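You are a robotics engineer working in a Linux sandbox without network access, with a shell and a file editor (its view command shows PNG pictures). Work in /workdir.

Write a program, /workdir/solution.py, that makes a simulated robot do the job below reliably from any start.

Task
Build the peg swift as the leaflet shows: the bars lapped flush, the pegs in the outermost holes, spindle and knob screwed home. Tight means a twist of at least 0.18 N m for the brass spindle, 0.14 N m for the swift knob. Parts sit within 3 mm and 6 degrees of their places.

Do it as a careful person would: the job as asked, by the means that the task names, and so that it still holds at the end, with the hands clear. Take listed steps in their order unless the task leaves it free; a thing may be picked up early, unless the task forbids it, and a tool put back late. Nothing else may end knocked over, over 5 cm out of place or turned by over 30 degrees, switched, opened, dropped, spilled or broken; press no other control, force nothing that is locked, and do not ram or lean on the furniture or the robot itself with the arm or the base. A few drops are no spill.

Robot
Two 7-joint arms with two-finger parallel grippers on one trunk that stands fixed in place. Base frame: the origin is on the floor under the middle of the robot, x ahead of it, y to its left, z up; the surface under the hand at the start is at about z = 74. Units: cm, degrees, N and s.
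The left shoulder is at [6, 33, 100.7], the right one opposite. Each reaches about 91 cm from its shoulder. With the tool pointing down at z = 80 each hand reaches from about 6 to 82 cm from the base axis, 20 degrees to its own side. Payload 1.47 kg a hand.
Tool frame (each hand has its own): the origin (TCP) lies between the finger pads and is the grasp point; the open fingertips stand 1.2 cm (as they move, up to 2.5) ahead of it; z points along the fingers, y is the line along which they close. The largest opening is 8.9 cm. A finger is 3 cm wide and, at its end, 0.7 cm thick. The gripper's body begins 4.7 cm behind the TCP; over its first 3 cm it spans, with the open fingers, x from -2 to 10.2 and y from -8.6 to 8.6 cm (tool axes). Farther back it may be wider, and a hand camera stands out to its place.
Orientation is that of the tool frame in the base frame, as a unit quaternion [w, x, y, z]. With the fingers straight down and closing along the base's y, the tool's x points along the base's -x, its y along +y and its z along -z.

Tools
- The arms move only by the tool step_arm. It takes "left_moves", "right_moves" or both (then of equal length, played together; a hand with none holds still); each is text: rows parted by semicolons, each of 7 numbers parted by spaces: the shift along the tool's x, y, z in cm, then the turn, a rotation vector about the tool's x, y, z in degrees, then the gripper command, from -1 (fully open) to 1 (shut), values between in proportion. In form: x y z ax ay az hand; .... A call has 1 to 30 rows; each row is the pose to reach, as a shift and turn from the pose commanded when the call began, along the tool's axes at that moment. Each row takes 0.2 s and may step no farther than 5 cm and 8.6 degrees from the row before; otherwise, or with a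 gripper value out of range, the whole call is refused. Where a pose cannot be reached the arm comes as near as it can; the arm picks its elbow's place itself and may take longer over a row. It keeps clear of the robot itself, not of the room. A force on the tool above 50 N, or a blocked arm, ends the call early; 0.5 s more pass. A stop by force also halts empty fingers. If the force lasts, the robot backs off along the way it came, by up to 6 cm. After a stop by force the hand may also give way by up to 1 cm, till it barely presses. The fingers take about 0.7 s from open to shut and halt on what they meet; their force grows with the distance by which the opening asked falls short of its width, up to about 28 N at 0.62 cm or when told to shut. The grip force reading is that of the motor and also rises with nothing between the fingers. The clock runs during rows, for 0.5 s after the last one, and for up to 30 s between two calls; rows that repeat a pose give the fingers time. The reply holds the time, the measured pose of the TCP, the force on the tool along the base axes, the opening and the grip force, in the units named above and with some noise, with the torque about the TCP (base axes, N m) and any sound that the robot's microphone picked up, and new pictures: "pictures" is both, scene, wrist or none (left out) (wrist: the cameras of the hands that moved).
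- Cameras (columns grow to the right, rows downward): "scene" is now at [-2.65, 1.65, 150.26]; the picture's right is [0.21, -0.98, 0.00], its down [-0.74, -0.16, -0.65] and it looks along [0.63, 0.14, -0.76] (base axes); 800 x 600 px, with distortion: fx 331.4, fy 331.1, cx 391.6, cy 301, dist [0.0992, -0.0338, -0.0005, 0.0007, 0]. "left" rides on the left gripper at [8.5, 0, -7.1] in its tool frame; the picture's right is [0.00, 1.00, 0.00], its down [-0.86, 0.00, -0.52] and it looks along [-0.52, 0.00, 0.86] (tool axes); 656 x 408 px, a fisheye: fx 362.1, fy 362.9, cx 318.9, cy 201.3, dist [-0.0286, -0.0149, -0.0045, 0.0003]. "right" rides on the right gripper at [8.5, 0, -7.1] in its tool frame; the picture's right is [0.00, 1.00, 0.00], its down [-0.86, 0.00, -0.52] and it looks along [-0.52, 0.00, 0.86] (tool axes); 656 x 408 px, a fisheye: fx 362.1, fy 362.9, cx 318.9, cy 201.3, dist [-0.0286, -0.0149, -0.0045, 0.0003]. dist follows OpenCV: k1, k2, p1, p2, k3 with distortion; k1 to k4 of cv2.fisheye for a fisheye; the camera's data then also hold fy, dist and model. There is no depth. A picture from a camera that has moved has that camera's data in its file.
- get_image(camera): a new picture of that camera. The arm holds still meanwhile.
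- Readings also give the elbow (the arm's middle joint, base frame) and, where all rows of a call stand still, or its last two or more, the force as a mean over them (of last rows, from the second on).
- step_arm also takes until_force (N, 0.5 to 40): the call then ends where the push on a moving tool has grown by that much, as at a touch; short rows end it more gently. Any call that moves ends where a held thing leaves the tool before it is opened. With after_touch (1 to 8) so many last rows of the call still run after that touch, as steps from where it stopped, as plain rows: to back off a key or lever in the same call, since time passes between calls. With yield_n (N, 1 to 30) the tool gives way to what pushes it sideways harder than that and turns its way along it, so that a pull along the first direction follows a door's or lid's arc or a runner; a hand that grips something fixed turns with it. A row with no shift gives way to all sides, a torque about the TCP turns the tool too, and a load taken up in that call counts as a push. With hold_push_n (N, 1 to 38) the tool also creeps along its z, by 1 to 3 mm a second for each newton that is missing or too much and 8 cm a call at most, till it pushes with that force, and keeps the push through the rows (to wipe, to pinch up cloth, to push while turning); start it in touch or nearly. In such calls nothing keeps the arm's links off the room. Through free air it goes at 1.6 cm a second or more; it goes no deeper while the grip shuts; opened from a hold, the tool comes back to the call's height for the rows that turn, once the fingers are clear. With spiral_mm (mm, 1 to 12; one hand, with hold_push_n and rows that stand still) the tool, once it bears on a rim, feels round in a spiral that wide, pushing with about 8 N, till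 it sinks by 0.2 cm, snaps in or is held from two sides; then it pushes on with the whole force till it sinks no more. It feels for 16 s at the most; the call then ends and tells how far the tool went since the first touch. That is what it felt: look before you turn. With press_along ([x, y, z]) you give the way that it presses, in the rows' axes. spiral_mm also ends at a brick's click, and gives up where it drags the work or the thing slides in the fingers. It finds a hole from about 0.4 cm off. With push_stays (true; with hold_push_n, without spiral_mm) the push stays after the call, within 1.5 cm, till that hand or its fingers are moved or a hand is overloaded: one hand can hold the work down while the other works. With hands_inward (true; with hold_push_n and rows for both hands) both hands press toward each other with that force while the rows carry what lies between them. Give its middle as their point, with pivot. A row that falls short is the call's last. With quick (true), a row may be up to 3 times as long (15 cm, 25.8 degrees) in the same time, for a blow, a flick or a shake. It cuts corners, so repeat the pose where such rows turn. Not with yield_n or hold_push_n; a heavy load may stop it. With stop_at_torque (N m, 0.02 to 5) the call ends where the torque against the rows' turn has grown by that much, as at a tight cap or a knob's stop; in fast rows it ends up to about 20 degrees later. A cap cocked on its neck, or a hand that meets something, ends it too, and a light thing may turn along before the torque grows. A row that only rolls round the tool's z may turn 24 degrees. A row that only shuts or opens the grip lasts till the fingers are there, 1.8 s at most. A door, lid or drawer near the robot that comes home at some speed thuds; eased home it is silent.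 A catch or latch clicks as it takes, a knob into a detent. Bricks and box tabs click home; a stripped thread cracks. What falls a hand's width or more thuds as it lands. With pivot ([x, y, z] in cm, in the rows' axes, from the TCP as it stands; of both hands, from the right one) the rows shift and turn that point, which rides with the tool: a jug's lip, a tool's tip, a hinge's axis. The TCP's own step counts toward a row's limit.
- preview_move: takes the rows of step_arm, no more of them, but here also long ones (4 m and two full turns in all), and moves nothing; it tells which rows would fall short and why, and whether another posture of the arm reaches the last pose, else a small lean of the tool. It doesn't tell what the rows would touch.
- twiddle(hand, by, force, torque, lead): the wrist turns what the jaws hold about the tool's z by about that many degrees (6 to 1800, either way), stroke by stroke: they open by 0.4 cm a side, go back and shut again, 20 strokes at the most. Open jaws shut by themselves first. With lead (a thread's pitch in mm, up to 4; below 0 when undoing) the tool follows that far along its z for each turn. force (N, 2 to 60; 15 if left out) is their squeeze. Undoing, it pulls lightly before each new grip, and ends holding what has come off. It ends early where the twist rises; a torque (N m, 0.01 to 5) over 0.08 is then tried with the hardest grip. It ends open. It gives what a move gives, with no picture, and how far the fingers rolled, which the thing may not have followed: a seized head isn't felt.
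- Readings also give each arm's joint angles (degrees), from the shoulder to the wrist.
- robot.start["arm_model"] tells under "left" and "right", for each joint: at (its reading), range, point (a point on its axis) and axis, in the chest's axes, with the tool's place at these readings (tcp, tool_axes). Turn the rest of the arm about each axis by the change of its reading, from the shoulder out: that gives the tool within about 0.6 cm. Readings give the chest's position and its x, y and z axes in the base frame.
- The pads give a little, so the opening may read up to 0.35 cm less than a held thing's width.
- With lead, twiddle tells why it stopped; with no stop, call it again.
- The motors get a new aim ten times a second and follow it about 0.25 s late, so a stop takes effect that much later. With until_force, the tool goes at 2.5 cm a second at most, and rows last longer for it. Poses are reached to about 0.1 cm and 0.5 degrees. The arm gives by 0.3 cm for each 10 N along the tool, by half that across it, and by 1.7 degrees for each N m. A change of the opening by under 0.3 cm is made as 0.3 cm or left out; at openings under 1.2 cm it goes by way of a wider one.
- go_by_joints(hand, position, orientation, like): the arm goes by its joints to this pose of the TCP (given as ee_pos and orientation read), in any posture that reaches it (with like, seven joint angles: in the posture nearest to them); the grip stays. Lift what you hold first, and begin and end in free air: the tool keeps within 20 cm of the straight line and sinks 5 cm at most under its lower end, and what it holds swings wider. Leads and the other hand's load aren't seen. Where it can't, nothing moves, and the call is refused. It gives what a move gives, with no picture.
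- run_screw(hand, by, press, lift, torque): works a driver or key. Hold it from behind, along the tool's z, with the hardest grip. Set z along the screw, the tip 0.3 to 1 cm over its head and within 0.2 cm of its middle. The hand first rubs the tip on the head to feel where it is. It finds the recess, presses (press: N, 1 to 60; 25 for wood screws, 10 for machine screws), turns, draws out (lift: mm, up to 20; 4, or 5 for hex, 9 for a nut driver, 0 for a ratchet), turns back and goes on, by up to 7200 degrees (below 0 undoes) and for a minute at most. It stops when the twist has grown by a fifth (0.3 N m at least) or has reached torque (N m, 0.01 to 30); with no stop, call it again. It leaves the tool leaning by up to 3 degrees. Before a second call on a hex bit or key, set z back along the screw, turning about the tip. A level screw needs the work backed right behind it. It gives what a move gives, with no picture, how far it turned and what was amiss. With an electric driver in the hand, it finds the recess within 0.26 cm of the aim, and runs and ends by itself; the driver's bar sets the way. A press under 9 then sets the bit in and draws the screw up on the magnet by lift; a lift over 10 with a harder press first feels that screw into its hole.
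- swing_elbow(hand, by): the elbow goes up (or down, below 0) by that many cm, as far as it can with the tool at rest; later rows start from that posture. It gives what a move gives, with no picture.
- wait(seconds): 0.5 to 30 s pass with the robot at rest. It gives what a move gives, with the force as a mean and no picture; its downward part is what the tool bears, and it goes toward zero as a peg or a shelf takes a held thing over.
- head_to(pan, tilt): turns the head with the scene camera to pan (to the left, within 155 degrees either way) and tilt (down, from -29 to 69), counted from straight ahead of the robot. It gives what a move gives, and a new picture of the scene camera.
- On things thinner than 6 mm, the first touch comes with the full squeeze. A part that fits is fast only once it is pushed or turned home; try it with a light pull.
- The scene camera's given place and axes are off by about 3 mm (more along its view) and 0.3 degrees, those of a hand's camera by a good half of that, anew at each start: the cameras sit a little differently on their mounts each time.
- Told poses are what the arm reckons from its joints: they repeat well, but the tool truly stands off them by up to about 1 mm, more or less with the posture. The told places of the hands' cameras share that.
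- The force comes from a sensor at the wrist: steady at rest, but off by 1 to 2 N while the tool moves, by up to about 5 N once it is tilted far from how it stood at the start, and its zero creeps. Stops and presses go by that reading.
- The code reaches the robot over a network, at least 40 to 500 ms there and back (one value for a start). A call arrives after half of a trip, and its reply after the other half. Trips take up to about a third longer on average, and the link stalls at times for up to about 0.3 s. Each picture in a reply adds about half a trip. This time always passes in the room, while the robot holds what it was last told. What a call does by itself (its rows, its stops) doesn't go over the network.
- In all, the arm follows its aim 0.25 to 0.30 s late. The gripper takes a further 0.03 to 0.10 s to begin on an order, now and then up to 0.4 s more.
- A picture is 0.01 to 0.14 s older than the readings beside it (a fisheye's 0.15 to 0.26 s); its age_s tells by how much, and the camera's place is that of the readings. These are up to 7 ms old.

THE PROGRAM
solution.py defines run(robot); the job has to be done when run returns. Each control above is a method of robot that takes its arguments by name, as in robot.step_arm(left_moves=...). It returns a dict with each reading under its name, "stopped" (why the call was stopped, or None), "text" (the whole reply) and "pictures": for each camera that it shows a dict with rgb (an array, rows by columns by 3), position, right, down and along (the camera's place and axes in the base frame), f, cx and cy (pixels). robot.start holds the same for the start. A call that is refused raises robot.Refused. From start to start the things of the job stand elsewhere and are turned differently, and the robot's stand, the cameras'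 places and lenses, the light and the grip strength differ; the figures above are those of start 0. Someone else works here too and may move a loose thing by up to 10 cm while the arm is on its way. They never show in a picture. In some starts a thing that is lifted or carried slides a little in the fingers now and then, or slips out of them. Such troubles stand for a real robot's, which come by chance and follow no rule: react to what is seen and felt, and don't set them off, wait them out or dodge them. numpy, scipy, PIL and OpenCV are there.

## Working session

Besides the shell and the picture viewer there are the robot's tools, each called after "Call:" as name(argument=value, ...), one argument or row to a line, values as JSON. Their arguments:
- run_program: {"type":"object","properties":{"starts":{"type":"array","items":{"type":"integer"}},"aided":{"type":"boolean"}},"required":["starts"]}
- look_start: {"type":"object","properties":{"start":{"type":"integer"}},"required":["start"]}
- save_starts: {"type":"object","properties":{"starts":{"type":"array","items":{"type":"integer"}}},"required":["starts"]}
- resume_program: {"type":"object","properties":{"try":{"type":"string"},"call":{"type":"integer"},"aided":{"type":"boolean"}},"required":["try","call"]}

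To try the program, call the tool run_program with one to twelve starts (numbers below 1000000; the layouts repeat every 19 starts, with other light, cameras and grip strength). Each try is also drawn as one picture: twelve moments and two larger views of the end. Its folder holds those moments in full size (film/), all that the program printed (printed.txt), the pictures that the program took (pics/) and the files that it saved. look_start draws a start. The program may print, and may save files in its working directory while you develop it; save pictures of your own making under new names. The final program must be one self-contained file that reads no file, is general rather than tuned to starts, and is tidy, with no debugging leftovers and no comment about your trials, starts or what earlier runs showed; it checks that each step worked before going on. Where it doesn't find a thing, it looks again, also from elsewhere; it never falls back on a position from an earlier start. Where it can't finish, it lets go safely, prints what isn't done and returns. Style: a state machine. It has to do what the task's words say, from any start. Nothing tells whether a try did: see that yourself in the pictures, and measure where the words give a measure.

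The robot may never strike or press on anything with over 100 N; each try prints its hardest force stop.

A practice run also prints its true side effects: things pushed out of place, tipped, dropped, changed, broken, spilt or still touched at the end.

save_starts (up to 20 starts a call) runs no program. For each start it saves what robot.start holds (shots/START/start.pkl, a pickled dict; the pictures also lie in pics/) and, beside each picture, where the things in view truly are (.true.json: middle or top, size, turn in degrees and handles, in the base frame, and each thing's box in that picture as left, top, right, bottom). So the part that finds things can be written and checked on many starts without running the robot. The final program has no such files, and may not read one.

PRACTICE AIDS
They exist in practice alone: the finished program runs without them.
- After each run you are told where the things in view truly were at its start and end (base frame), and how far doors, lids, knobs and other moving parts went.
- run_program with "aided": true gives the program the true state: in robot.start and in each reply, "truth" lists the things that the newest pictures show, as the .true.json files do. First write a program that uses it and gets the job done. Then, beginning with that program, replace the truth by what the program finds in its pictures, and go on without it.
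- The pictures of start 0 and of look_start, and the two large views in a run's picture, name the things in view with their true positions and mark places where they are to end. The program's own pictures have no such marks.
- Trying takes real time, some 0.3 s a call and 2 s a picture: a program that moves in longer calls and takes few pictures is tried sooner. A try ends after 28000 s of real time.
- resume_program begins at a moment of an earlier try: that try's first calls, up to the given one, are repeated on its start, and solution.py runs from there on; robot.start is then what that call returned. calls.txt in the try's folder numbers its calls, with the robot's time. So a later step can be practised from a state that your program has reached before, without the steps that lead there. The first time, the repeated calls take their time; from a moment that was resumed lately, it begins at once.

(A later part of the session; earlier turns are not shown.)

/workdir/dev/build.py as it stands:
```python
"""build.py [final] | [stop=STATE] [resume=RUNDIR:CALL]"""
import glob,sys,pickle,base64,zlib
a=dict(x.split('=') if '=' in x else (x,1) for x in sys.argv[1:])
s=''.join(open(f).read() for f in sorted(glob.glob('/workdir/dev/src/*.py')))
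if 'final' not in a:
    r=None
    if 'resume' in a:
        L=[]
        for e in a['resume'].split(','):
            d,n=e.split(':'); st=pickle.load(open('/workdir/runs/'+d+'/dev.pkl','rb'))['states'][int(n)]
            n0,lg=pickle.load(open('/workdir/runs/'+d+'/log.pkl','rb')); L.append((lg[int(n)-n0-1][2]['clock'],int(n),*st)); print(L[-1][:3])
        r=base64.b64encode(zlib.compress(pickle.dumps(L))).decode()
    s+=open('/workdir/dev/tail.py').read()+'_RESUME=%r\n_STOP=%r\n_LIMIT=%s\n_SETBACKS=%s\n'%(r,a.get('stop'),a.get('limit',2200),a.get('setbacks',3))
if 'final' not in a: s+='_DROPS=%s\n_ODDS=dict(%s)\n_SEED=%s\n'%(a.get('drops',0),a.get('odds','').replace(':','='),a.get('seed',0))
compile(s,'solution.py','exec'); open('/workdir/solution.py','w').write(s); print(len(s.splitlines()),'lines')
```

```bash
cd /workdir; grep -E "STRAY|grip|drag|TWIST|==|in_hand|feel.*load" runs/033_start15/verbose.txt | cut -c1-200; echo; awk '/roll 2 |roll 3 /{printf "%s ", $5; next} /TWIST|==/{print}' runs/034_start10/verbose.txt
```

```text
== KNOB at call 495
   [502] fit STRAY share 0.82 -> [50.4   1.26 76.14] -180.0 up [ 0.02  0.03 -1.  ]
   [502] fit STRAY share 0.34 -> [58.66  1.75 80.86] 4.3 up [-0.08  0.02  1.  ]
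   [502] fit STRAY share 0.31 -> [59.01  2.72 79.74] -108.9 up [-1.   -0.01  0.07]
   [506] best_drag (array([5., 0., 0.]), 20)
   [516] grip upper arm right at [56.8   6.12 80.21] yaw -110 z [ 0.  0. -1.] open 3.61 held [4.4  0.   2.72] goal None
== KNOB at call 523
   [530] fit STRAY share 0.79 -> [50.41  1.24 76.18] -179.8 up [ 0.01  0.05 -1.  ]
   [530] fit STRAY share 0.79 -> [50.38  1.27 74.69] -0.6 up [-0.03  0.07  1.  ]
   [530] fit STRAY share 0.32 -> [51.13  0.07 76.31] -246.8 up [-1.   -0.02 -0.08]
   [544] grip knob left at [50.36  1.29 76.18] yaw 81 z [ 0.07  0.39 -0.92] open 3.16 held [-0.45 -0.    1.4 ] goal (array([44.  , 26.  , 76.11]), array([ 0.,  0., -1.]))
   [547] fit in_hand share 0.88 -> [44.02 25.91 80.12] -89.7 moved [ 0.11  0.02 -0.07] [-0.04 -1.84  0.2 ]
   [550] feel left True tcp [44.05 25.08 77.26] load z 2.21
== KNOB at call 555
   [562] fit STRAY share 0.85 -> [44.06 26.06 76.18] -180.0 up [ 0.02  0.01 -1.  ]
   [562] fit STRAY share 0.44 -> [45.01 26.63 73.83] -1.9 up [0.04 0.06 1.  ]
   [562] fit STRAY share 0.45 -> [44.74 27.57 74.96] -79.8 up [-1.    0.01 -0.05]
   [580] grip knob left at [44.05 26.06 76.18] yaw -120 z [-0.21 -0.39 -0.9 ] open 3.19 held [-0.45  0.    1.4 ] goal (array([47.5 , 41.14, 75.57]), array([-1.,  0.,  0.]))
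   [583] fit in_hand share 0.74 -> [47.53 41.15 79.59] 59.7 moved [-0.02  0.06  0.1 ] [ 0.03  0.66 -0.23]
   [586] feel left True tcp [46.92 40.19 76.5 ] load z 1.45
== KNOB at call 591
   [598] fit STRAY share 0.44 -> [49.02 42.17 75.67] -180.3 up [ 0.03  0.16 -0.99]
   [598] fit STRAY share 0.31 -> [48.29 42.08 75.05] -9.4 up [ 0.15 -0.09  0.99]
   [598] fit STRAY share 0.87 -> [47.56 41.09 75.48] 60.5 up [-1.   -0.    0.01]
   [618] grip knob left at [47.57 41.08 75.48] yaw -120 z [-0.21 -0.37 -0.9 ] open 3.19 held [-1.61  0.    2.57] goal (array([48.  , 42.  , 74.01]), array([0., 0., 1.]))
   [621] fit in_hand share 0.69 -> [48.11 42.02 77.97] 60.3 moved [-0.1   0.08  0.12] [-0.    0.51  0.2 ]
   [628] feel left True tcp [47.19 40.63 76.63] load z -0.11
== KNOB at call 633
   [640] fit STRAY share 0.39 -> [48.43 41.44 77.09] -179.8 up [-0.24 -0.01 -0.97]
   [640] fit STRAY share 0.83 -> [47.94 41.95 74.04] -4.1 up [-0.02 -0.02  1.  ]
   [640] fit STRAY share 0.69 -> [47.23 41.8  74.44] 12.4 up [-0.91  0.02  0.42]
   [658] grip knob left at [47.95 41.95 74.01] yaw -160 z [-0.  0. -1.] open 3.19 held [ 0.   -0.    2.76] goal (array([61.72,  5.96, 82.91]), array([0., 0., 1.]))
   [661] fit in_hand share 0.81 -> [57.02  7.69 85.21] -200.0 moved [-0.08  0.01  0.06] [-0.   -0.04  0.  ]
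   [669] feel left True tcp [61.72  6.18 85.54] load z 8.72
   [674] feel left True tcp [61.75  6.14 85.47] load z 8.65
== TIGHTEN_KNOB at call 680
   [752] stroke TWIST 0.263 push 5 grip 27.1
== PEGS at call 758

== TIGHTEN_SPINDLE at call 245
0.22 0.28 0.22 0.23 0.19    [302] stroke TWIST 0.255 push 8 grip 20.9
== WASHER at call 308
== LOWER_ARM at call 339
== UPPER_ARM at call 369
== KNOB at call 397
== TIGHTEN_KNOB at call 432
0.08 0.12 0.12 0.13 0.13 0.11 0.11 0.07 0.07 0.04 0.01 -0.04 0.16 0.15 0.16 0.14 0.17 0.21 0.28    [508] stroke TWIST 0.262 push 5 grip 20.9
== PEGS at call 514
```

```bash
cd /workdir; cat dev/lg.py; python dev/lg.py runs/034_start10 474 510 | cut -c1-150; awk '/== TIGHTEN_KNOB/,0' runs/033_start15/verbose.txt | grep roll | tail -22 | awk '{printf "%s:%s(%s) ", $3,$5,$9}'
```

```text
import pickle,sys,numpy as np
np.set_printoptions(precision=2,suppress=True,linewidth=200)
st,log=pickle.load(open(sys.argv[1]+'/log.pkl','rb'))
a=int(sys.argv[2]) if len(sys.argv)>2 else 0; b=int(sys.argv[3]) if len(sys.argv)>3 else 10**6
n=st if isinstance(st,int) else 0
for name,kw,o in log:
    if 'refused' not in o: n+=1
    if not a<=n<=b: continue
    h='left' if 'left_moves' in kw or kw.get('hand')=='left' or kw.get('camera')=='left' else 'right'
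    opt={k:v for k,v in kw.items() if not k.endswith('moves') and k not in('orientation','like')}
    rows=len(kw.get(h+'_moves','').split(';'))
    if 'refused' in o: print(n,name,'REFUSED',o['refused'][:200]); continue
    if h+'_ee_pos' not in o: print(n,name,opt); continue
    print(n,name[:4],h[0],rows,opt,'t%.1f'%o['clock'],np.array(o[h+'_ee_pos']),np.array(o[h+'_contact_force']),np.array(o[h+'_moment']),o[h+'_grip_width'],o[h+'_grasp_force'],(o['stopped'] or '')[:70],o.get('sound',''))
474 step l 4 {} t1194.8 [58.44  2.99 88.85] [ 0.  -0.5 -0.3] [ 0.06  0.   -0.01] 4.68 0.1  
475 step l 16 {} t1199.0 [58.48  3.02 88.81] [-0.2 -0.8 -0.8] [ 0.11 -0.02 -0.01] 4.68 0.1  
476 step l 1 {'pictures': 'wrist'} t1200.2 [58.46  2.97 88.79] [-0.3 -0.7 -0.9] [ 0.09 -0.04 -0.01] 4.68 0.0  
477 step l 3 {} t1202.2 [58.41  2.89 85.38] [-0.3 -0.2 -0.3] [ 0.02 -0.04 -0.01] 4.68 0.1  
478 step l 1 {} t1203.7 [58.41  2.91 85.39] [-0.1 -0.1 -0.2] [ 0.02 -0.03  0.  ] 3.12 20.5  
479 step l 30 {'hold_push_n': 5, 'stop_at_torque': 0.1} t1210.7 [58.37  2.93 85.31] [-2.9  2.4  6.4] [-0.15  0.11  0.02] 3.04 20.6  
480 step l 30 {'hold_push_n': 5, 'stop_at_torque': 0.1} t1217.7 [58.51  2.91 85.27] [-0.8  1.2  5.3] [0.13 0.05 0.03] 3.04 20.6  
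481 step l 9 {'hold_push_n': 5, 'stop_at_torque': 0.1} t1220.6 [58.5   2.86 85.25] [-0.6  0.1  4.8] [ 0.05 -0.02  0.02] 3.04 21.1  
482 step l 1 {} t1222.9 [58.51  2.86 85.25] [-0.6 -0.2 -0.6] [ 0.01 -0.1   0.  ] 4.68 0.1  
483 step l 4 {} t1224.7 [58.37  2.86 88.91] [-0.4  0.  -0.7] [-0.02 -0.05 -0.01] 4.68 0.0  
484 step l 16 {} t1228.9 [58.44  2.9  88.89] [-0.3  0.1 -0.6] [-0.01 -0.04 -0.01] 4.68 0.0  
485 step l 1 {'pictures': 'wrist'} t1230.2 [58.41  2.86 88.86] [-0.3 -0.1 -0.7] [ 0.01 -0.05 -0.01] 4.68 0.1  
486 step l 3 {} t1232.3 [58.51  2.87 85.34] [-0.4 -0.7 -0.7] [ 0.1  -0.06 -0.01] 4.68 0.1  
487 step l 1 {} t1234.3 [58.5   2.87 85.37] [-0.4 -0.9 -0.3] [ 0.06 -0.02 -0.02] 3.2 21.4  
488 step l 30 {'hold_push_n': 5, 'stop_at_torque': 0.1} t1241.3 [58.52  2.85 85.31] [-0.3 -0.7  3.9] [0.05 0.02 0.02] 3.2 20.6  
489 step l 30 {'hold_push_n': 5, 'stop_at_torque': 0.1} t1245.5 [58.5   2.88 85.25] [ 0.  -1.1  0.5] [ 0.17 -0.04 -0.11] 3.2 20.1 stopped in row 15 (l
490 step l 4 {'hold_push_n': 5} t1247.4 [58.53  2.88 85.24] [-3.2  1.1  6.2] [0.11 0.12 0.08] 3.2 21.0  
491 step l 4 {'hold_push_n': 5} t1249.2 [58.53  2.87 85.24] [-3.9  1.1  6. ] [0.11 0.05 0.12] 3.2 21.0  
492 step l 4 {'hold_push_n': 5} t1251.0 [58.54  2.87 85.24] [-4.   1.7  6.3] [0.07 0.04 0.12] 3.2 21.1  
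493 step l 4 {'hold_push_n': 5} t1253.0 [58.54  2.87 85.24] [-3.9  1.8  6.2] [0.06 0.08 0.13] 3.2 20.8  
494 step l 4 {'hold_push_n': 5} t1254.8 [58.54  2.84 85.23] [-3.2  0.6  4.6] [0.13 0.04 0.13] 3.2 20.7  
495 step l 4 {'hold_push_n': 5} t1256.7 [58.53  2.81 85.19] [-2.4 -1.1  4.4] [0.2  0.01 0.11] 3.2 21.2  
496 step l 4 {'hold_push_n': 5} t1258.6 [58.53  2.82 85.17] [-2.3  0.3  5.7] [0.08 0.11 0.11] 3.2 20.7  
497 step l 4 {'hold_push_n': 5} t1260.4 [58.53  2.83 85.14] [-3.1  1.1  4.9] [0.05 0.03 0.07] 3.16 21.3  
498 step l 4 {'hold_push_n': 5} t1262.2 [58.54  2.82 85.13] [-2.1 -0.9  4.4] [0.11 0.01 0.07] 3.16 20.2  
499 step l 4 {'hold_push_n': 5} t1264.0 [58.53  2.8  85.1 ] [-1.7 -0.4  4. ] [0.12 0.09 0.04] 3.16 21.1  
500 step l 4 {'hold_push_n': 5} t1265.8 [58.54  2.82 85.08] [-2.8  0.5  5. ] [ 0.07 -0.01  0.01] 3.12 20.4  
501 step l 4 {'hold_push_n': 5} t1267.6 [58.54  2.82 85.06] [-3.4  2.   5.8] [ 0.1   0.08 -0.04] 3.08 21.0  
502 step l 4 {'hold_push_n': 5} t1269.4 [58.53  2.82 85.05] [-2.8 -0.1  5.7] [0.07 0.07 0.16] 3.04 20.7  
503 step l 4 {'hold_push_n': 5} t1271.3 [58.54  2.82 85.05] [-3.7  1.1  6.1] [0.1  0.09 0.15] 3.04 21.3  
504 step l 4 {'hold_push_n': 5} t1273.1 [58.54  2.82 85.05] [-3.   0.8  4.8] [0.1  0.09 0.16] 3.04 20.1  
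505 step l 4 {'hold_push_n': 5} t1274.9 [58.55  2.82 85.05] [-3.4  1.8  6.3] [0.11 0.1  0.14] 3.04 20.8  
506 step l 4 {'hold_push_n': 5} t1276.7 [58.55  2.82 85.04] [-3.8  1.8  6.1] [0.1  0.06 0.17] 3.04 20.7  
507 step l 4 {'hold_push_n': 5} t1278.6 [58.57  2.84 85.04] [-3.7  1.4  6.5] [0.1  0.09 0.21] 3.04 21.0  
508 step l 4 {'hold_push_n': 5} t1280.4 [58.57  2.83 85.03] [-1.7  0.9  5.9] [0.08 0.09 0.28] 3.04 20.9  
509 step l 1 {} t1282.2 [58.55  2.84 85.01] [-0.1 -0.4 -0.6] [ 0.04 -0.01 -0.01] 4.68 0.0  
510 step l 4 {} t1284.0 [58.47  2.94 88.66] [ 0.  -0.8 -0.5] [ 0.1   0.01 -0.02] 4.68 0.1  
135:0.03(11.32) 135:0.03(11.29) 38:0.04(11.27) 135:0.04(11.27) 135:0.04(11.24) 38:0.03(11.23) 135:0.04(11.25) 135:-0.09(11.24) 2:0.10(11.24) 2:0.13(11.24) 2:0.13(11.24) 2:0.10(11.23) 2:0.09(11.22) 2:0.06(11.21) 2:0.13(11.20) 2:0.14(11.20) 2:0.16(11.20) 2:0.17(11.20) 2:0.19(11.20) 2:0.20(11.19) 2:0.21(11.19) 2:0.31(11.19) 
```

```bash
cd /workdir; python dev/build.py limit=3600 setbacks=4 drops=3 odds=foot:.1,arm:.2,spindle:.25,washer:.5,knob:.5,peg:.35 seed=1
```

```text
2399 lines
```

Call:
run_program(
  starts=[16,17,18,13,19,22],
)

```text
start 16: the program ran to its end; ended at 1693 s after 869 calls; force stops 0; side effects: none; picture: runs/035_start16/film.png
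truly, at the start (base frame, cm): 
truly, at the end (base frame, cm): lower swift foot middle [55.1, 1.7, 75.1], turned -1.0 degrees; swift cross foot middle [55.1, 1.7, 75.1], turned 89.0 degrees; swift arm middle [55.1, 1.8, 81.1], turned 43.0 degrees; swift arm middle [55.1, 1.8, 81.1], turned -46.0 degrees; swift peg middle [68.2, -12.0, 85.6], turned -47.0 degrees; swift peg middle [42.0, 15.6, 85.6], turned 133.0 degrees; swift peg middle [68.9, 14.8, 85.6], turned 41.0 degrees; swift peg middle [41.3, -11.3, 85.6], turned -118.0 degrees; brass spindle middle [55.1, 1.7, 78.8], turned 173.0 degrees; swift knob middle [55.1, 1.7, 83.2], turned 4.0 degrees
   [85] DROPPED knob at [ 48.81 -21.49  79.86] row 7 of 9
While laying down the lower foot: the knob has slipped out.
While laying down the lower foot: the knob is not where it was.
While laying down the lower foot: the knob is not where it was.
   [336] DROPPED washer at [51.34 -1.1  85.09] row 16 of 17
While putting on the washer: the washer has slipped out.
Done: turning the arms as the leaflet shows them.

start 17: the program ran to its end; ended at 387 s after 199 calls; force stops 0; side effects: none; picture: runs/035_start17/film.png
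truly, at the start (base frame, cm): 
truly, at the end (base frame, cm): lower swift foot middle [64.6, -2.8, 75.1], turned -111.0 degrees; swift cross foot middle [73.2, 27.2, 75.1], turned 90.0 degrees; nylon spacer middle [65.3, -3.0, 75.7], turned 91.0 degrees; swift arm middle [46.4, 30.7, 74.9], turned -86.0 degrees; swift arm middle [58.0, 46.0, 74.9], turned -83.0 degrees; swift peg middle [54.8, -31.4, 80.0], turned -66.0 degrees; swift peg middle [61.1, -28.5, 80.0], turned -66.0 degrees; swift peg middle [57.2, -36.9, 80.0], turned -66.0 degrees; swift peg middle [63.6, -34.0, 80.0], turned -66.0 degrees; brass spindle middle [64.8, -48.8, 75.4], turned 30.0 degrees; swift knob middle [44.0, -24.1, 75.1], turned -45.0 degrees
   [83] DROPPED knob at [53.36 -7.97 79.94] row 4 of 12
While laying down the lower foot: the knob has slipped out.
   [172] DROPPED washer at [63.78 -3.44 79.99] row 10 of 16
While laying down the lower foot: the washer has slipped out.
While laying down the lower foot: the washer is in the way.
While laying down the lower foot: the washer is in the way.
Not done: laying down the lower foot; lapping the upper foot over it; standing the spindle in the feet; screwing the spindle home;

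start 18: the program ran to its end; ended at 2432 s after 1142 calls; force stops 0; side effects: none; picture: runs/035_start18/film.png
truly, at the start (base frame, cm): 
truly, at the end (base frame, cm): lower swift foot middle [60.5, -7.2, 75.1], turned -162.0 degrees; swift cross foot middle [60.5, -7.2, 75.1], turned 108.0 degrees; swift arm middle [60.5, -7.3, 81.1], turned 18.0 degrees; swift arm middle [60.5, -7.3, 81.1], turned -72.0 degrees; swift peg middle [62.4, -30.9, 80.0], turned -88.0 degrees; swift peg middle [69.4, -30.7, 80.0], turned -88.0 degrees; swift peg middle [62.6, -36.9, 80.0], turned -88.0 degrees; swift peg middle [69.6, -36.7, 80.0], turned -88.0 degrees; brass spindle middle [60.5, -7.2, 78.8], turned -131.0 degrees; swift knob middle [52.8, -9.9, 77.7], turned -100.0 degrees
While laying down the lower foot: the fingers met something at the lower foot.
   [216] DROPPED spindle at [ 54.96 -11.79  81.8 ] row 23 of 29
While standing the spindle in the feet: the spindle has slipped out.
While standing the spindle in the feet: the fingers missed the spindle.
   [386] DROPPED washer at [52.57  0.46 85.04] row 7 of 15
While putting on the washer: the washer has slipped out.
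   [505] DROPPED knob at [56.24 -5.58 85.13] row 24 of 24
While starting the knob on its thread: the knob has slipped out.
While starting the knob on its thread: the knob is nowhere to be seen.
While starting the knob on its thread: the knob is nowhere to be seen.
While starting the knob on its thread: the knob is nowhere to be seen.
Not done: starting the knob on its thread; screwing the knob home; setting the pegs in the outermost holes; turning the arms as th

start 13: the program ran to its end; ended at 1973 s after 867 calls; force stops 0; side effects: none; picture: runs/035_start13/film.png
truly, at the start (base frame, cm): 
truly, at the end (base frame, cm): lower swift foot middle [58.8, 0.2, 75.1], turned -151.0 degrees; swift cross foot middle [58.8, 0.3, 75.1], turned -61.0 degrees; swift arm middle [58.8, 0.2, 81.1], turned 74.0 degrees; swift arm middle [58.8, 0.2, 81.1], turned 163.0 degrees; swift peg middle [53.4, -18.1, 85.6], turned -67.0 degrees; swift peg middle [76.9, -5.5, 85.6], turned 22.0 degrees; swift peg middle [64.2, 18.4, 85.6], turned 114.0 degrees; swift peg middle [40.7, 5.8, 85.6], turned -157.0 degrees; swift knob middle [58.8, 0.2, 83.2], turned -151.0 degrees
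   [56] DROPPED upper arm at [59.97 46.05 78.07] row 10 of 10
While laying down the lower foot: the upper arm has slipped out.
   [86] DROPPED spindle at [ 66.27 -20.51  81.35] row 8 of 16
While laying down the lower foot: the spindle has slipped out.
   [439] DROPPED knob at [ 64.12 -48.01  81.86] row 4 of 25
While starting the knob on its thread: the knob has slipped out.
Done: turning the arms as the leaflet shows them.

start 19: the program ran to its end; ended at 846 s after 429 calls; force stops 0; side effects: none; picture: runs/035_start19/film.png
truly, at the start (base frame, cm): 
truly, at the end (base frame, cm): lower swift foot middle [56.8, 7.8, 75.1], turned -106.0 degrees; swift cross foot middle [56.7, 7.8, 75.1], turned -16.0 degrees; swift arm middle [56.8, 7.8, 81.1], turned -110.0 degrees; swift arm middle [56.8, 7.7, 81.1], turned 160.0 degrees; swift peg middle [63.2, -16.5, 80.0], turned -72.0 degrees; swift peg middle [69.9, -14.4, 80.0], turned -72.0 degrees; swift peg middle [65.0, -22.2, 80.0], turned -72.0 degrees; swift peg middle [71.7, -20.1, 80.0], turned -72.0 degrees; brass spindle middle [56.8, 7.8, 78.8], turned -141.0 degrees; swift knob middle [56.5, -15.3, 75.1], turned -8.0 degrees
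While laying down the lower foot: the fingers missed the washer.
   [390] DROPPED knob at [ 54.85 -12.07  85.32] row 12 of 19
While starting the knob on its thread: the knob has slipped out.
While starting the knob on its thread: there is no way to take the knob.
While starting the knob on its thread: there is no way to take the knob.
While starting the knob on its thread: there is no way to take the knob.
Not done: starting the knob on its thread; screwing the knob home; setting the pegs in the outermost holes; turning the arms as th

start 22: the program ran to its end; ended at 2043 s after 970 calls; force stops 0; side effects: none; picture: runs/035_start22/film.png
truly, at the start (base frame, cm): 
truly, at the end (base frame, cm): lower swift foot middle [57.7, 0.2, 75.1], turned -136.0 degrees; swift cross foot middle [57.7, 0.2, 75.1], turned 135.0 degrees; swift arm middle [57.7, 0.1, 81.1], turned -91.0 degrees; swift arm middle [57.7, 0.1, 81.1], turned -2.0 degrees; swift peg middle [57.5, -18.8, 85.6], turned -57.0 degrees; swift peg middle [76.6, -0.4, 85.6], turned 31.0 degrees; swift peg middle [58.0, 19.0, 85.6], turned 144.0 degrees; swift peg middle [38.9, 0.7, 85.6], turned -128.0 degrees; swift knob middle [57.7, 0.2, 83.2], turned -64.0 degrees
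   [229] DROPPED spindle at [54.87 -3.8  82.23] row 28 of 28
While standing the spindle in the feet: the spindle has slipped out.
   [440] DROPPED lower arm at [49.07 16.1  86.19] row 14 of 20
While putting on the lower arm: the lower arm has slipped out.
   [501] DROPPED upper arm at [58.75  5.19 86.14] row 18 of 19
While lapping the upper arm over it: the upper arm has slipped out.
Done: turning the arms as the leaflet shows them.
```

```bash
cd /workdir && ls && ls runs | tail -20 && wc -l dev/src/*.py && cat dev/src/00_head.py dev/src/10_geom.py dev/src/30_parts.py
```

```text
dev
pics
runs
shots
solution.py
start0
029_start4
029_start5
029_start6
029_start7
030_start6
031_start2
032_start1
032_start10
032_start12
032_start13
032_start15
032_start9
033_start15
034_start10
035_start13
035_start16
035_start17
035_start18
035_start19
035_start22
    21 dev/src/00_head.py
   214 dev/src/10_geom.py
    62 dev/src/20_picture.py
   154 dev/src/25_fit.py
   277 dev/src/30_parts.py
   303 dev/src/35_survey.py
   144 dev/src/40_hand.py
   349 dev/src/50_plan.py
   566 dev/src/60_skills.py
   177 dev/src/70_machine.py
  2267 total
"""Builds the peg swift.

A state machine works through the leaflet's steps. Before each step the scene camera surveys the table; the
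hand cameras then fit the parts' outlines to a fraction of a millimetre. Every step is checked by touch and by
sight, and a step that fails is tried again from a new survey. Units: cm, degrees, N, N m.
"""

import collections
import contextlib
import copy
import dataclasses
import enum
import functools
import itertools
import math
import typing

import cv2
import numpy as np
from scipy import optimize, spatial
from scipy.spatial.transform import Rotation


# ---------------------------------------------------------------- geometry

AHEAD, LEFT, UP = np.eye(3)
TOOL_DOWN = np.diag([-1.0, 1.0, -1.0])


def turn(axis, degrees):
    """Rotation matrix about a unit axis."""
    x, y, z = axis
    cross = np.array([[0, -z, y], [z, 0, -x], [-y, x, 0]])
    angle = math.radians(degrees)
    return np.eye(3) + math.sin(angle) * cross + (1 - math.cos(angle)) * cross @ cross


def rotvec(matrix):
    return Rotation.from_matrix(matrix).as_rotvec(degrees=True)


def from_rotvec(vector):
    return Rotation.from_rotvec(vector, degrees=True).as_matrix()


def tool_axes(yaw, tilt=0.0):
    """Axes of a tool whose camera looks toward the heading yaw; a tilt swings the fingers that way."""
    return turn(UP, yaw) @ turn(LEFT, -tilt) @ TOOL_DOWN


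def heading(degrees):
    return np.array([math.cos(math.radians(degrees)), math.sin(math.radians(degrees)), 0.0])


def bearing(vector):
    return math.degrees(math.atan2(vector[1], vector[0]))


def wrap(angle, period=360.0):
    return (angle + period / 2) % period - period / 2


def unit(vector):
    return vector / np.linalg.norm(vector, axis=-1, keepdims=True)


def at_height(point, z):
    return np.array([point[0], point[1], z], float)


def flat_distance(a, b):
    return np.linalg.norm((np.asarray(a) - b)[..., :2], axis=-1)


def lattice(xs, ys, zs):
    """All combinations of the given coordinates."""
    return np.stack(np.meshgrid(xs, ys, zs, indexing="ij"), -1).reshape(-1, 3).astype(float)


def spaced(low, high, spacing):
    return np.linspace(low, high, math.ceil((high - low) / spacing) + 1)


class Pose(typing.NamedTuple):
    """An origin and three axes (the columns) in some parent frame."""

    at: np.ndarray
    axes: np.ndarray = np.eye(3)

    @classmethod
    def level(cls, at, yaw):
        return cls(np.array(at, float), turn(UP, yaw))

    @property
    def yaw(self):
        return bearing(self.axes[:, 1]) - 90

    def __matmul__(self, other):
        return Pose(self.to_parent(other.at), self.axes @ other.axes)

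    def inverse(self):
        return Pose(-self.at @ self.axes, self.axes.T)

    def to_parent(self, points):
        return points @ self.axes.T + self.at

    def to_local(self, points):
        return (points - self.at) @ self.axes

    def shifted(self, shift):
        return Pose(self.at + shift, self.axes)

    def rotated(self, rotation, centre):
        return Pose(centre + rotation @ (self.at - centre), rotation @ self.axes)

    def turned(self, degrees, centre=None):
        """Turned about the vertical through the centre, by default its own origin."""
        return self.rotated(turn(UP, degrees), self.at if centre is None else centre)


ORIGIN = Pose(np.zeros(3))


def between(start, end, step=3.0, swing=7.0, winding=0):
    """Poses from start (left out) to end, at most step cm and swing degrees apart.

    winding adds whole turns about the vertical.
    """
    yaw = wrap(end.yaw - start.yaw) + 360 * winding
    lean = rotvec(turn(UP, -yaw) @ end.axes @ start.axes.T)
    count = math.ceil(max(np.linalg.norm(end.at - start.at) / step, np.linalg.norm(lean + yaw * UP) / swing, 1))
    return [Pose(start.at + share * (end.at - start.at), turn(UP, share * yaw) @ from_rotvec(share * lean) @ start.axes)
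            for share in np.arange(1, count + 1) / count]


def box_distance(points, boxes):
    """The least distance from any of the points to any of the boxes, each given by two opposite corners."""
    if not len(points):
        return math.inf
    gaps = np.maximum(np.maximum(boxes[:, 0] - points[:, None], points[:, None] - boxes[:, 1]), 0)
    return math.sqrt((gaps * gaps).sum(2).min())


def corners(box):
    return lattice(*np.transpose(box))


# ---------------------------------------------------------------- the robot's build

def fingertip(opening):
    """How far the fingertips stand ahead of the TCP; they swing forward as they shut."""
    return math.sqrt(5.5 ** 2 - ((opening - 1.7) / 2) ** 2) - 3.0


def finger_boxes(opening):
    """Boxes round the fingers and their links, in the tool frame."""
    tip, half = fingertip(opening), opening / 2
    return np.array([np.sort([(-1.55, side * half, tip - back), (1.55, side * (half + thick), tip - front)], 0)
                     for thick, front, back in ((0.8, 0, 2.5), (1.5, 2.0, 5), (2.4, 4.0, 7)) for side in (1, -1)])


BODY_BOXES = np.array([[(-2.0, -8.6, -7.7), (10.6, 8.6, -4.7)],
                       [(-4.5, -8.6, -15.0), (11.0, 8.6, -7.7)],
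                       [(-6.5, -6.5, -30.0), (6.5, 6.5, -15.0)]])


class Chain:
    """Kinematics of one arm, from the robot's own arm model."""

    def __init__(self, model, chest):
        self.rest = np.array(model["at"], float)
        self.limits = np.array(model["range"], float)
        self.points = chest.to_parent(np.array(model["point"], float))
        self.axes = unit(np.array(model["axis"], float) @ chest.axes.T)
        self.tool = chest @ Pose(np.array(model["tcp"], float), np.array(model["tool_axes"], float).T)
        self.shoulder, elbow, wrist = self.points[[0, 3, 4]]
        self.span = np.linalg.norm(elbow - self.shoulder) + np.linalg.norm(wrist - elbow)
        self.wrist = self.tool.to_local(wrist)
        self.roll_sign = np.sign(self.axes[6] @ self.tool.axes[:, 2])

    def forward(self, joints):
        """The tool's pose, a point on each joint's axis, and those axes."""
        spin, shift = np.eye(3), np.zeros(3)
        points, axes = np.empty((7, 3)), np.empty((7, 3))
        for i in range(7):
            points[i] = spin @ self.points[i] + shift
            axes[i] = spin @ self.axes[i]
            spin = spin @ turn(self.axes[i], joints[i] - self.rest[i])
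            shift = points[i] - spin @ self.points[i]
        return Pose(shift, spin) @ self.tool, points, axes

    def solve(self, pose, seed):
        """The joints nearest to the seed that reach a pose well inside their limits, or None."""
        joints = np.array(seed, float)
        for _ in range(15):
            tool, points, axes = self.forward(joints)
            twist = pose.axes @ tool.axes.T
            miss = np.r_[pose.at - tool.at, 10 * (twist - twist.T)[(2, 0, 1), (1, 2, 0)]]
            if np.abs(miss).max() < 0.1:
                at_ease = ((joints > self.limits[:, 0] + 8).all() and (joints < self.limits[:, 1] - 8).all()
                           and np.linalg.norm(points[4] - self.shoulder) < self.span - 0.7
                           and points[3, 2] > self.shoulder[2] + 2)
                return joints if at_ease else None
            jacobian = np.vstack([np.cross(axes, tool.at - points).T, 20 * axes.T])
            step = np.degrees(jacobian.T @ np.linalg.solve(jacobian @ jacobian.T + 0.3 * np.eye(6), miss))
            joints += step * min(1.0, 20 / np.abs(step).max())
        return None

    def spare_reach(self, pose):
        """About how much farther the wrist could be from the shoulder than at this pose."""
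        x, y, z = pose.to_local(self.shoulder)
        return self.span - math.hypot(math.hypot(x, y) - math.hypot(*self.wrist[:2]), z - self.wrist[2])

    def raised(self, pose, z):
        """The pose lifted to at least a height, and drawn toward the shoulder as far as the reach demands."""
        pose = Pose(at_height(pose.at, max(z, pose.at[2])), pose.axes)
        return pose.shifted(max(0.0, 2.0 - self.spare_reach(pose)) * heading(bearing(self.shoulder - pose.at)))

    def posture(self, pose):
        """The elbow-up joints for a pose, or None."""
        if self.spare_reach(pose) < 0:
            return None
        outward = bearing(pose.to_parent(self.wrist[2] * UP) - self.shoulder)
        seed = np.array([outward * self.axes[0, 2], 25, 0, 95, 0, 60, 0])
        seed[6] = self.roll_sign * wrap(self.forward(seed)[0].yaw - pose.yaw)
        return self.solve(pose, seed)

    def follow(self, poses, joints):
        """The joints in which the arm ends a run through the poses, or None if it can't follow them."""
        for pose in poses:
            reached = self.solve(pose, joints)
            if reached is None or np.abs(reached - joints).max() > 25:
                return None
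            joints = reached
        return joints


# ---------------------------------------------------------------- the shapes of the things

STEEP_AND_SLANTING = (0, -15, -30, -45)


def slab(low, high):
    return lattice(spaced(low[0], high[0], 0.9), spaced(low[1], high[1], 0.9), (low[2], high[2]))


def lathe(profile):
    rings = [(r0 + share * (r1 - r0), z0 + share * (z1 - z0)) for (r0, z0), (r1, z1) in itertools.pairwise(profile)
             for share in np.linspace(0, 1, 2 + int(z1 - z0))]
    return np.concatenate([round_edge(z * UP, radius, ANY_CHANGE, 10)[:, 0] for radius, z in rings])


def pinch(point, axes, width):
    """The tool pose with these axes at which the pads meet a point while the fingertips just clear the floor."""
    pad = lattice(np.linspace(-1.5, 1.5, 7), (0,), fingertip(width) - np.linspace(0, 3, 13)) @ axes.T
    z = 0.3 - pad[:, 2].min() + abs(axes[2, 1]) * (width / 2 + 1.2)
    touching = np.exp(-((pad[:, 2] + z - point[2]) / 0.6) ** 2)
    return Pose(at_height(point - touching @ pad / touching.sum(), z), axes)


class Grasp(typing.NamedTuple):
    """The tool's pose in a thing's frame before the fingers shut, and the thing's in the tool's frame after."""

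    tool: Pose
    held: Pose
    cost: float

    @classmethod
    def of(cls, pose, tool, cost, settled=None):
        return cls(pose.inverse() @ tool, tool.inverse() @ (settled or pose), cost)


class Shape:
    """A shape's z axis points up as it stands in the finished swift.

    skin is a cloud of points on its surface; tint its colour against the table top's (differences of logarithms:
    light, red - green, green - blue); width the opening at which it is held, and waist by how much that
    may be less; resting its pose on the table; view where the hand holds it, from over its seat, to see both
    (ahead, aside, up); turns how far the survey may mistake its yaw.
    """

    skin: np.ndarray
    tint: tuple
    width: float
    waist = 0.0
    resting = ORIGIN
    view = (5.0, 0.0, 1.5)
    tilts = (0, -15, -30)
    turns = (0,)

    def box(self):
        return np.array([self.skin.min(0), self.skin.max(0)])

    @property
    def rests(self):
        """The poses in which it may be set down, the best first."""
        return (self.resting,)

    def is_round(self, rest):
        """Whether its yaw makes no difference when it rests so."""
        return abs(rest.axes[2, 2]) > 0.9 and not isinstance(self, Bar)

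    def is_upset(self, pose):
        return abs(pose.axes[2, 2] - self.resting.axes[2, 2]) > 0.5

    def lies(self, _yaw):
        """The ways in which it may lie after a fall, the most telling outline first, each as some poses to try."""
        return [[ORIGIN]]

    def grasps(self, _pose, any_way):
        """The grasps that serve to build it in or, with any_way, all that serve to move it."""
        return self.grasps_round(ORIGIN, self.box.mean(0), STEEP_AND_SLANTING if any_way else self.tilts)

    def grasps_round(self, standing, point, tilts):
        """Grasps of a round thing from all sides."""
        return [Grasp.of(standing, pinch(point, tool_axes(0, tilt), self.width).turned(yaw, ORIGIN.at), -tilt / 15, standing.turned(yaw))
                for yaw in range(0, 360, 20) for tilt in tilts]

    def grasps_across(self, lying, middle, offsets, tilts, rolls):
        """Grasps across a lying thing; one taken with a roll turns about its length till it lies flat on the pads."""
        grasps, middle = [], lying.to_parent(middle)
        for yaw, offset, tilt, roll in itertools.product((0, 180), offsets, tilts, rolls):
            rolled = turn(heading(yaw), roll)
            tool = pinch(middle + offset * heading(yaw), rolled @ tool_axes(yaw, tilt), self.width)
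            grasps.append(Grasp.of(lying, tool, abs(tilt) / 15 + abs(roll) / 5 + abs(offset) / 8, lying.rotated(rolled, middle)))
        return grasps


class Bar(Shape):
    view = (0.0, 5.0, 2.5)
    turns = (-3, -1.5, 0, 1.5, 3)

    def __init__(self, length, width, bottom, top, bore, peg_holes, tint, notch_up):
        self.length, self.width, self.bottom, self.top, self.bore = length, width, bottom, top, bore
        self.peg_holes, self.tint, self.notch_up = peg_holes, tint, notch_up
        self.skin = slab((-length / 2, -width / 2, bottom), (length / 2, width / 2, top))

    def sides(self, eye):
        """The outline without the middle, where bars lap."""
        x, y, parts = self.length / 2, self.width / 2, []
        for side in (1, -1):
            z = self.bottom if side * eye[1] > y else self.top
            parts += [straight_edge((end * (y + 0.6), side * y, z), (end * (x - 0.3), side * y, z), side * LEFT, WOODIER)
                      for end in (1, -1)]
            z = self.bottom if side * eye[0] > x else self.top
            parts.append(straight_edge((side * x, 0.3 - y, z), (side * x, y - 0.3, z), side * AHEAD, WOODIER, 0.2))
            parts += [round_edge((side * hole, 0, self.top), 0.455, WARMER, 20, hole=True) for hole in self.peg_holes]
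        return np.concatenate(parts)

    def outline(self, eye):
        y, z = self.width / 2, (self.bottom + self.top) / 2 if self.notch_up else self.top
        x = y - 0.6 if self.notch_up else y + 0.6
        middle = [straight_edge((-x, side * y, z), (x, side * y, z), side * LEFT, WOODIER) for side in (1, -1) if side * eye[1] < y]
        return np.concatenate([self.sides(eye), *middle, round_edge(z * UP, self.bore, WARMER, 36, hole=True)])

    def lies(self, yaw):
        return [[Pose(np.zeros(3), turn(UP, yaw + turned) @ turn(LEFT, pitch))
                 for turned in range(-12, 13, 3) for pitch in (-15, -7, 0, 7, 15)]]

    def grasps(self, _pose, any_way):
        offsets, rolls = ((4.4, -4.4, 8, -8), (0, 8, -8, 15, -15)) if any_way else ((4.4, 6.0), (0,))
        return self.grasps_across(ORIGIN, self.box.mean(0), offsets, self.tilts, rolls)


class Rod(Shape):
    """A round shape that lies on its side. grips are the heights on its axis at which it may be held, the best first."""

    grips: tuple
    slants: tuple

    def lies(self, _yaw):
        return [[self.resting.turned(yaw, np.zeros(3)) for yaw in range(0, 360, 9)], [ORIGIN]]

    def grasps(self, _pose, any_way):
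        """To be stood up it is taken with the fingers slanting toward its lower end."""
        if any_way:
            return [grasp for grip in self.grips
                    for grasp in self.grasps_across(self.resting, grip * UP, (0,), STEEP_AND_SLANTING, (0, 15, -15, 25, -25))]
        point = self.resting.to_parent(self.grips[0] * UP)
        return [Grasp.of(self.resting, pinch(point, tool_axes(180 * (tilt > 0), tilt), self.width).shifted(-0.1 * UP), 5 * rank)
                for rank, tilt in enumerate(self.slants)]


class Spindle(Rod):
    """Its origin is the middle of the brass barrel; the stud points down, the pin up."""

    skin = lathe([(0.4, -2.95), (0.4, -1.5), (1.5, -1.49), (1.5, 1.49), (0.5, 1.5), (0.5, 5.2)])
    tint, width = (-0.25, 0.29, 0.86), 3.0
    resting = Pose(1.48 * UP, turn(LEFT, 90))
    grips, slants = (0.4,), (26, 31)
    view = (3.0, 3.5, 2.5)
    turns = range(-180, 180, 6)

    def outline(self, eye):
        pin = np.concatenate([flanks(eye, (0.498, 1.8), (0.498, 4.2), ANY_CHANGE), flanks(eye, (0.39, 4.7), (0.39, 5.1), ANY_CHANGE)])
        unhidden = (pin[:, 0, 2] - 1.5) * math.hypot(eye[0], eye[1]) > 1.6 * (pin[:, 0, 2] - eye[2])
        parts = [pin[unhidden], flanks(eye, (1.45, -1.2), (1.45, 1.2), YELLOWER)]
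        for end in (1.49, -1.49):
            if eye[2] / end > 1.5:
                parts += [arc_toward(eye, round_edge(end * UP, 1.4, YELLOWER, 60), -0.85, -0.15),
                          arc_toward(eye, round_edge(end * UP, 1.4, ANY_CHANGE, 60), low=0.3)]
            else:
                parts.append(arc_toward(eye, round_edge(end * UP, 1.43, ANY_CHANGE, 60), low=0.3))
        if eye[2] > 5.5:
            parts += [arc_toward(eye, round_edge(1.49 * UP, 0.498, ANY_CHANGE, 24), low=0.3),
                      arc_toward(eye, round_edge(5.12 * UP, 0.315, ANY_CHANGE, 24), high=-0.6)]
        return np.concatenate(parts)


class Washer(Shape):
    skin = lathe([(1.85, 0.0), (1.85, 1.0)])
    tint, width = (0.7, 0.11, 0.12), 3.7
    tilts = (0, -15)

    def outline(self, _eye):
        return np.concatenate([round_edge(UP, 1.84, ANY_CHANGE, 60), round_edge(UP, 0.535, BRIGHTER, 24, hole=True)])


class Knob(Shape):
    profile = [(1.54, 0.0), (1.58, 1.32), (1.29, 1.87), (0.7, 2.1)]
    skin = lathe(profile)
    tint, width = (-0.9, 0.1, 0.07), 3.1
    tilts = (0,)
    on_side, on_head = Pose(np.array([-1.0, 0.0, 1.56]), turn(LEFT, 90)), Pose(2.1 * UP, turn(AHEAD, 180))
    rests = (ORIGIN, on_side, on_head)

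    def outline(self, eye):
        if unit(eye)[2] > -0.5:
            return silhouette(eye, self.profile, DARKER)
        return np.concatenate([round_edge(ORIGIN.at, 1.52, ANY_CHANGE, 46), round_edge(ORIGIN.at, 0.38, BRIGHTER, 36, hole=True)])

    def lies(self, _yaw):
        return [[self.on_head], [ORIGIN], [self.on_side.turned(yaw, np.zeros(3)) for yaw in range(0, 360, 15)]]

    def grasps(self, pose, any_way):
        """On its head or side it is taken with slanting fingers, to be turned over by a quarter."""
        if pose.axes[2, 2] > 0.5:
            return super().grasps(pose, any_way)
        if pose.axes[2, 2] < -0.5:
            slanting = self.grasps_round(self.on_head, 1.3 * UP - 0.5 * AHEAD, (26,))
            others = self.grasps_round(self.on_head, 1.3 * UP, STEEP_AND_SLANTING)
        else:
            slanting = [Grasp.of(self.on_side, pinch(self.on_side.to_parent(2.0 * UP), tool_axes(180, 26), self.width), -2)]
            others = self.grasps_across(self.on_side, 0.8 * UP, (0,), STEEP_AND_SLANTING, (0,))
        return slanting + others if any_way else slanting


class Peg(Rod):
    """Its origin is the shoulder above the tenon."""

    pieces = [[(0.42, -1.45), (0.42, -0.01)], [(0.83, 0.0), (0.68, 1.5)], [(0.68, 1.51), (0.68, 6.9)],
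              [(0.68, 6.91), (1.03, 8.42), (0.6, 8.92)]]
    skin = lathe([(0.42, -1.45), (0.42, -0.01), (0.83, 0.0), (0.68, 7.2), (1.03, 8.42), (0.6, 8.92)])
    tint, width, waist = (-0.35, 0.48, 0.28), 2.06, 0.7
    resting = Pose(np.array([-3.7, 0.0, 0.83]), turn(LEFT, 88.6))
    grips, slants = (8.42, 4.5, 1.0), (26, -60, -45)
    view = (0.0, 4.0, 2.0)

    def outline(self, eye):
        parts = [unhidden(eye, np.concatenate([silhouette(eye, piece, REDDER) for piece in self.pieces]), sum(self.pieces, []))]
        return np.concatenate(parts + [round_edge(8.92 * UP, 0.6, ANY_CHANGE, 30)] * bool(eye[2] > 12))

    def grasps(self, pose, any_way):
        if pose.axes[2, 2] < 0.8:
            return super().grasps(pose, any_way)
        return [Grasp.of(ORIGIN, Pose(self.grips[0] * UP, tool_axes(yaw, tilt)), -tilt / 15)
                for yaw in range(0, 360, 20) for tilt in self.tilts]


class Rack(Shape):
    skin = slab((-8.5, -6.0, 0.0), (8.5, 6.0, 2.3))
    tint = (-0.65, 0.42, 0.36)
    seats = lattice((-0.5, 5.5), (-3.5, 3.5), (2.3,))


class Leaflet(Shape):
    """Its origin is the middle of the lower edge; it leans back along x."""

    skin = np.array([(0.6 * z, y, z) for z in spaced(0, 26.2, 1.5) for y in spaced(-21, 21, 1.5)])
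    tint = (0.54, 0.13, 0.13)


FOOT_TINT, ARM_TINT = (-0.16, 0.40, 0.54), (0.32, 0.30, 0.50)
PEG_RADIUS, ROTOR_RADIUS = 19.0, 21.2
LOWER_FOOT = Bar(28.0, 4.0, 0.2, 2.15, 0.395, (), FOOT_TINT, notch_up=True)
UPPER_FOOT = Bar(28.0, 4.0, 0.2, 2.15, 0.43, (), FOOT_TINT, notch_up=False)
LOWER_ARM = Bar(42.0, 3.6, 0.03, 1.78, 0.535, (11.0, 15.0, PEG_RADIUS), ARM_TINT, notch_up=True)
UPPER_ARM = Bar(42.0, 3.6, 0.03, 1.78, 0.535, (11.0, 15.0, PEG_RADIUS), ARM_TINT, notch_up=False)


@dataclasses.dataclass(eq=False)
class Thing:
    """A thing on the table.

    The heights are those of its origin over the table: entry where it is still clear of the swift, rest where it
    comes to a stop when lowered in, seat where it ends. A thing is astray if it may lie in any way, as after a fall.
    """

    name: str
    shape: Shape
    entry: float = 0.0
    rest: float = 0.0
    seat: float = 0.0
    pose: Pose = None
    last_pose: Pose = None
    built: bool = False
    astray: bool = False

    @property
    def points(self):
        return self.pose.to_parent(self.shape.skin)
```

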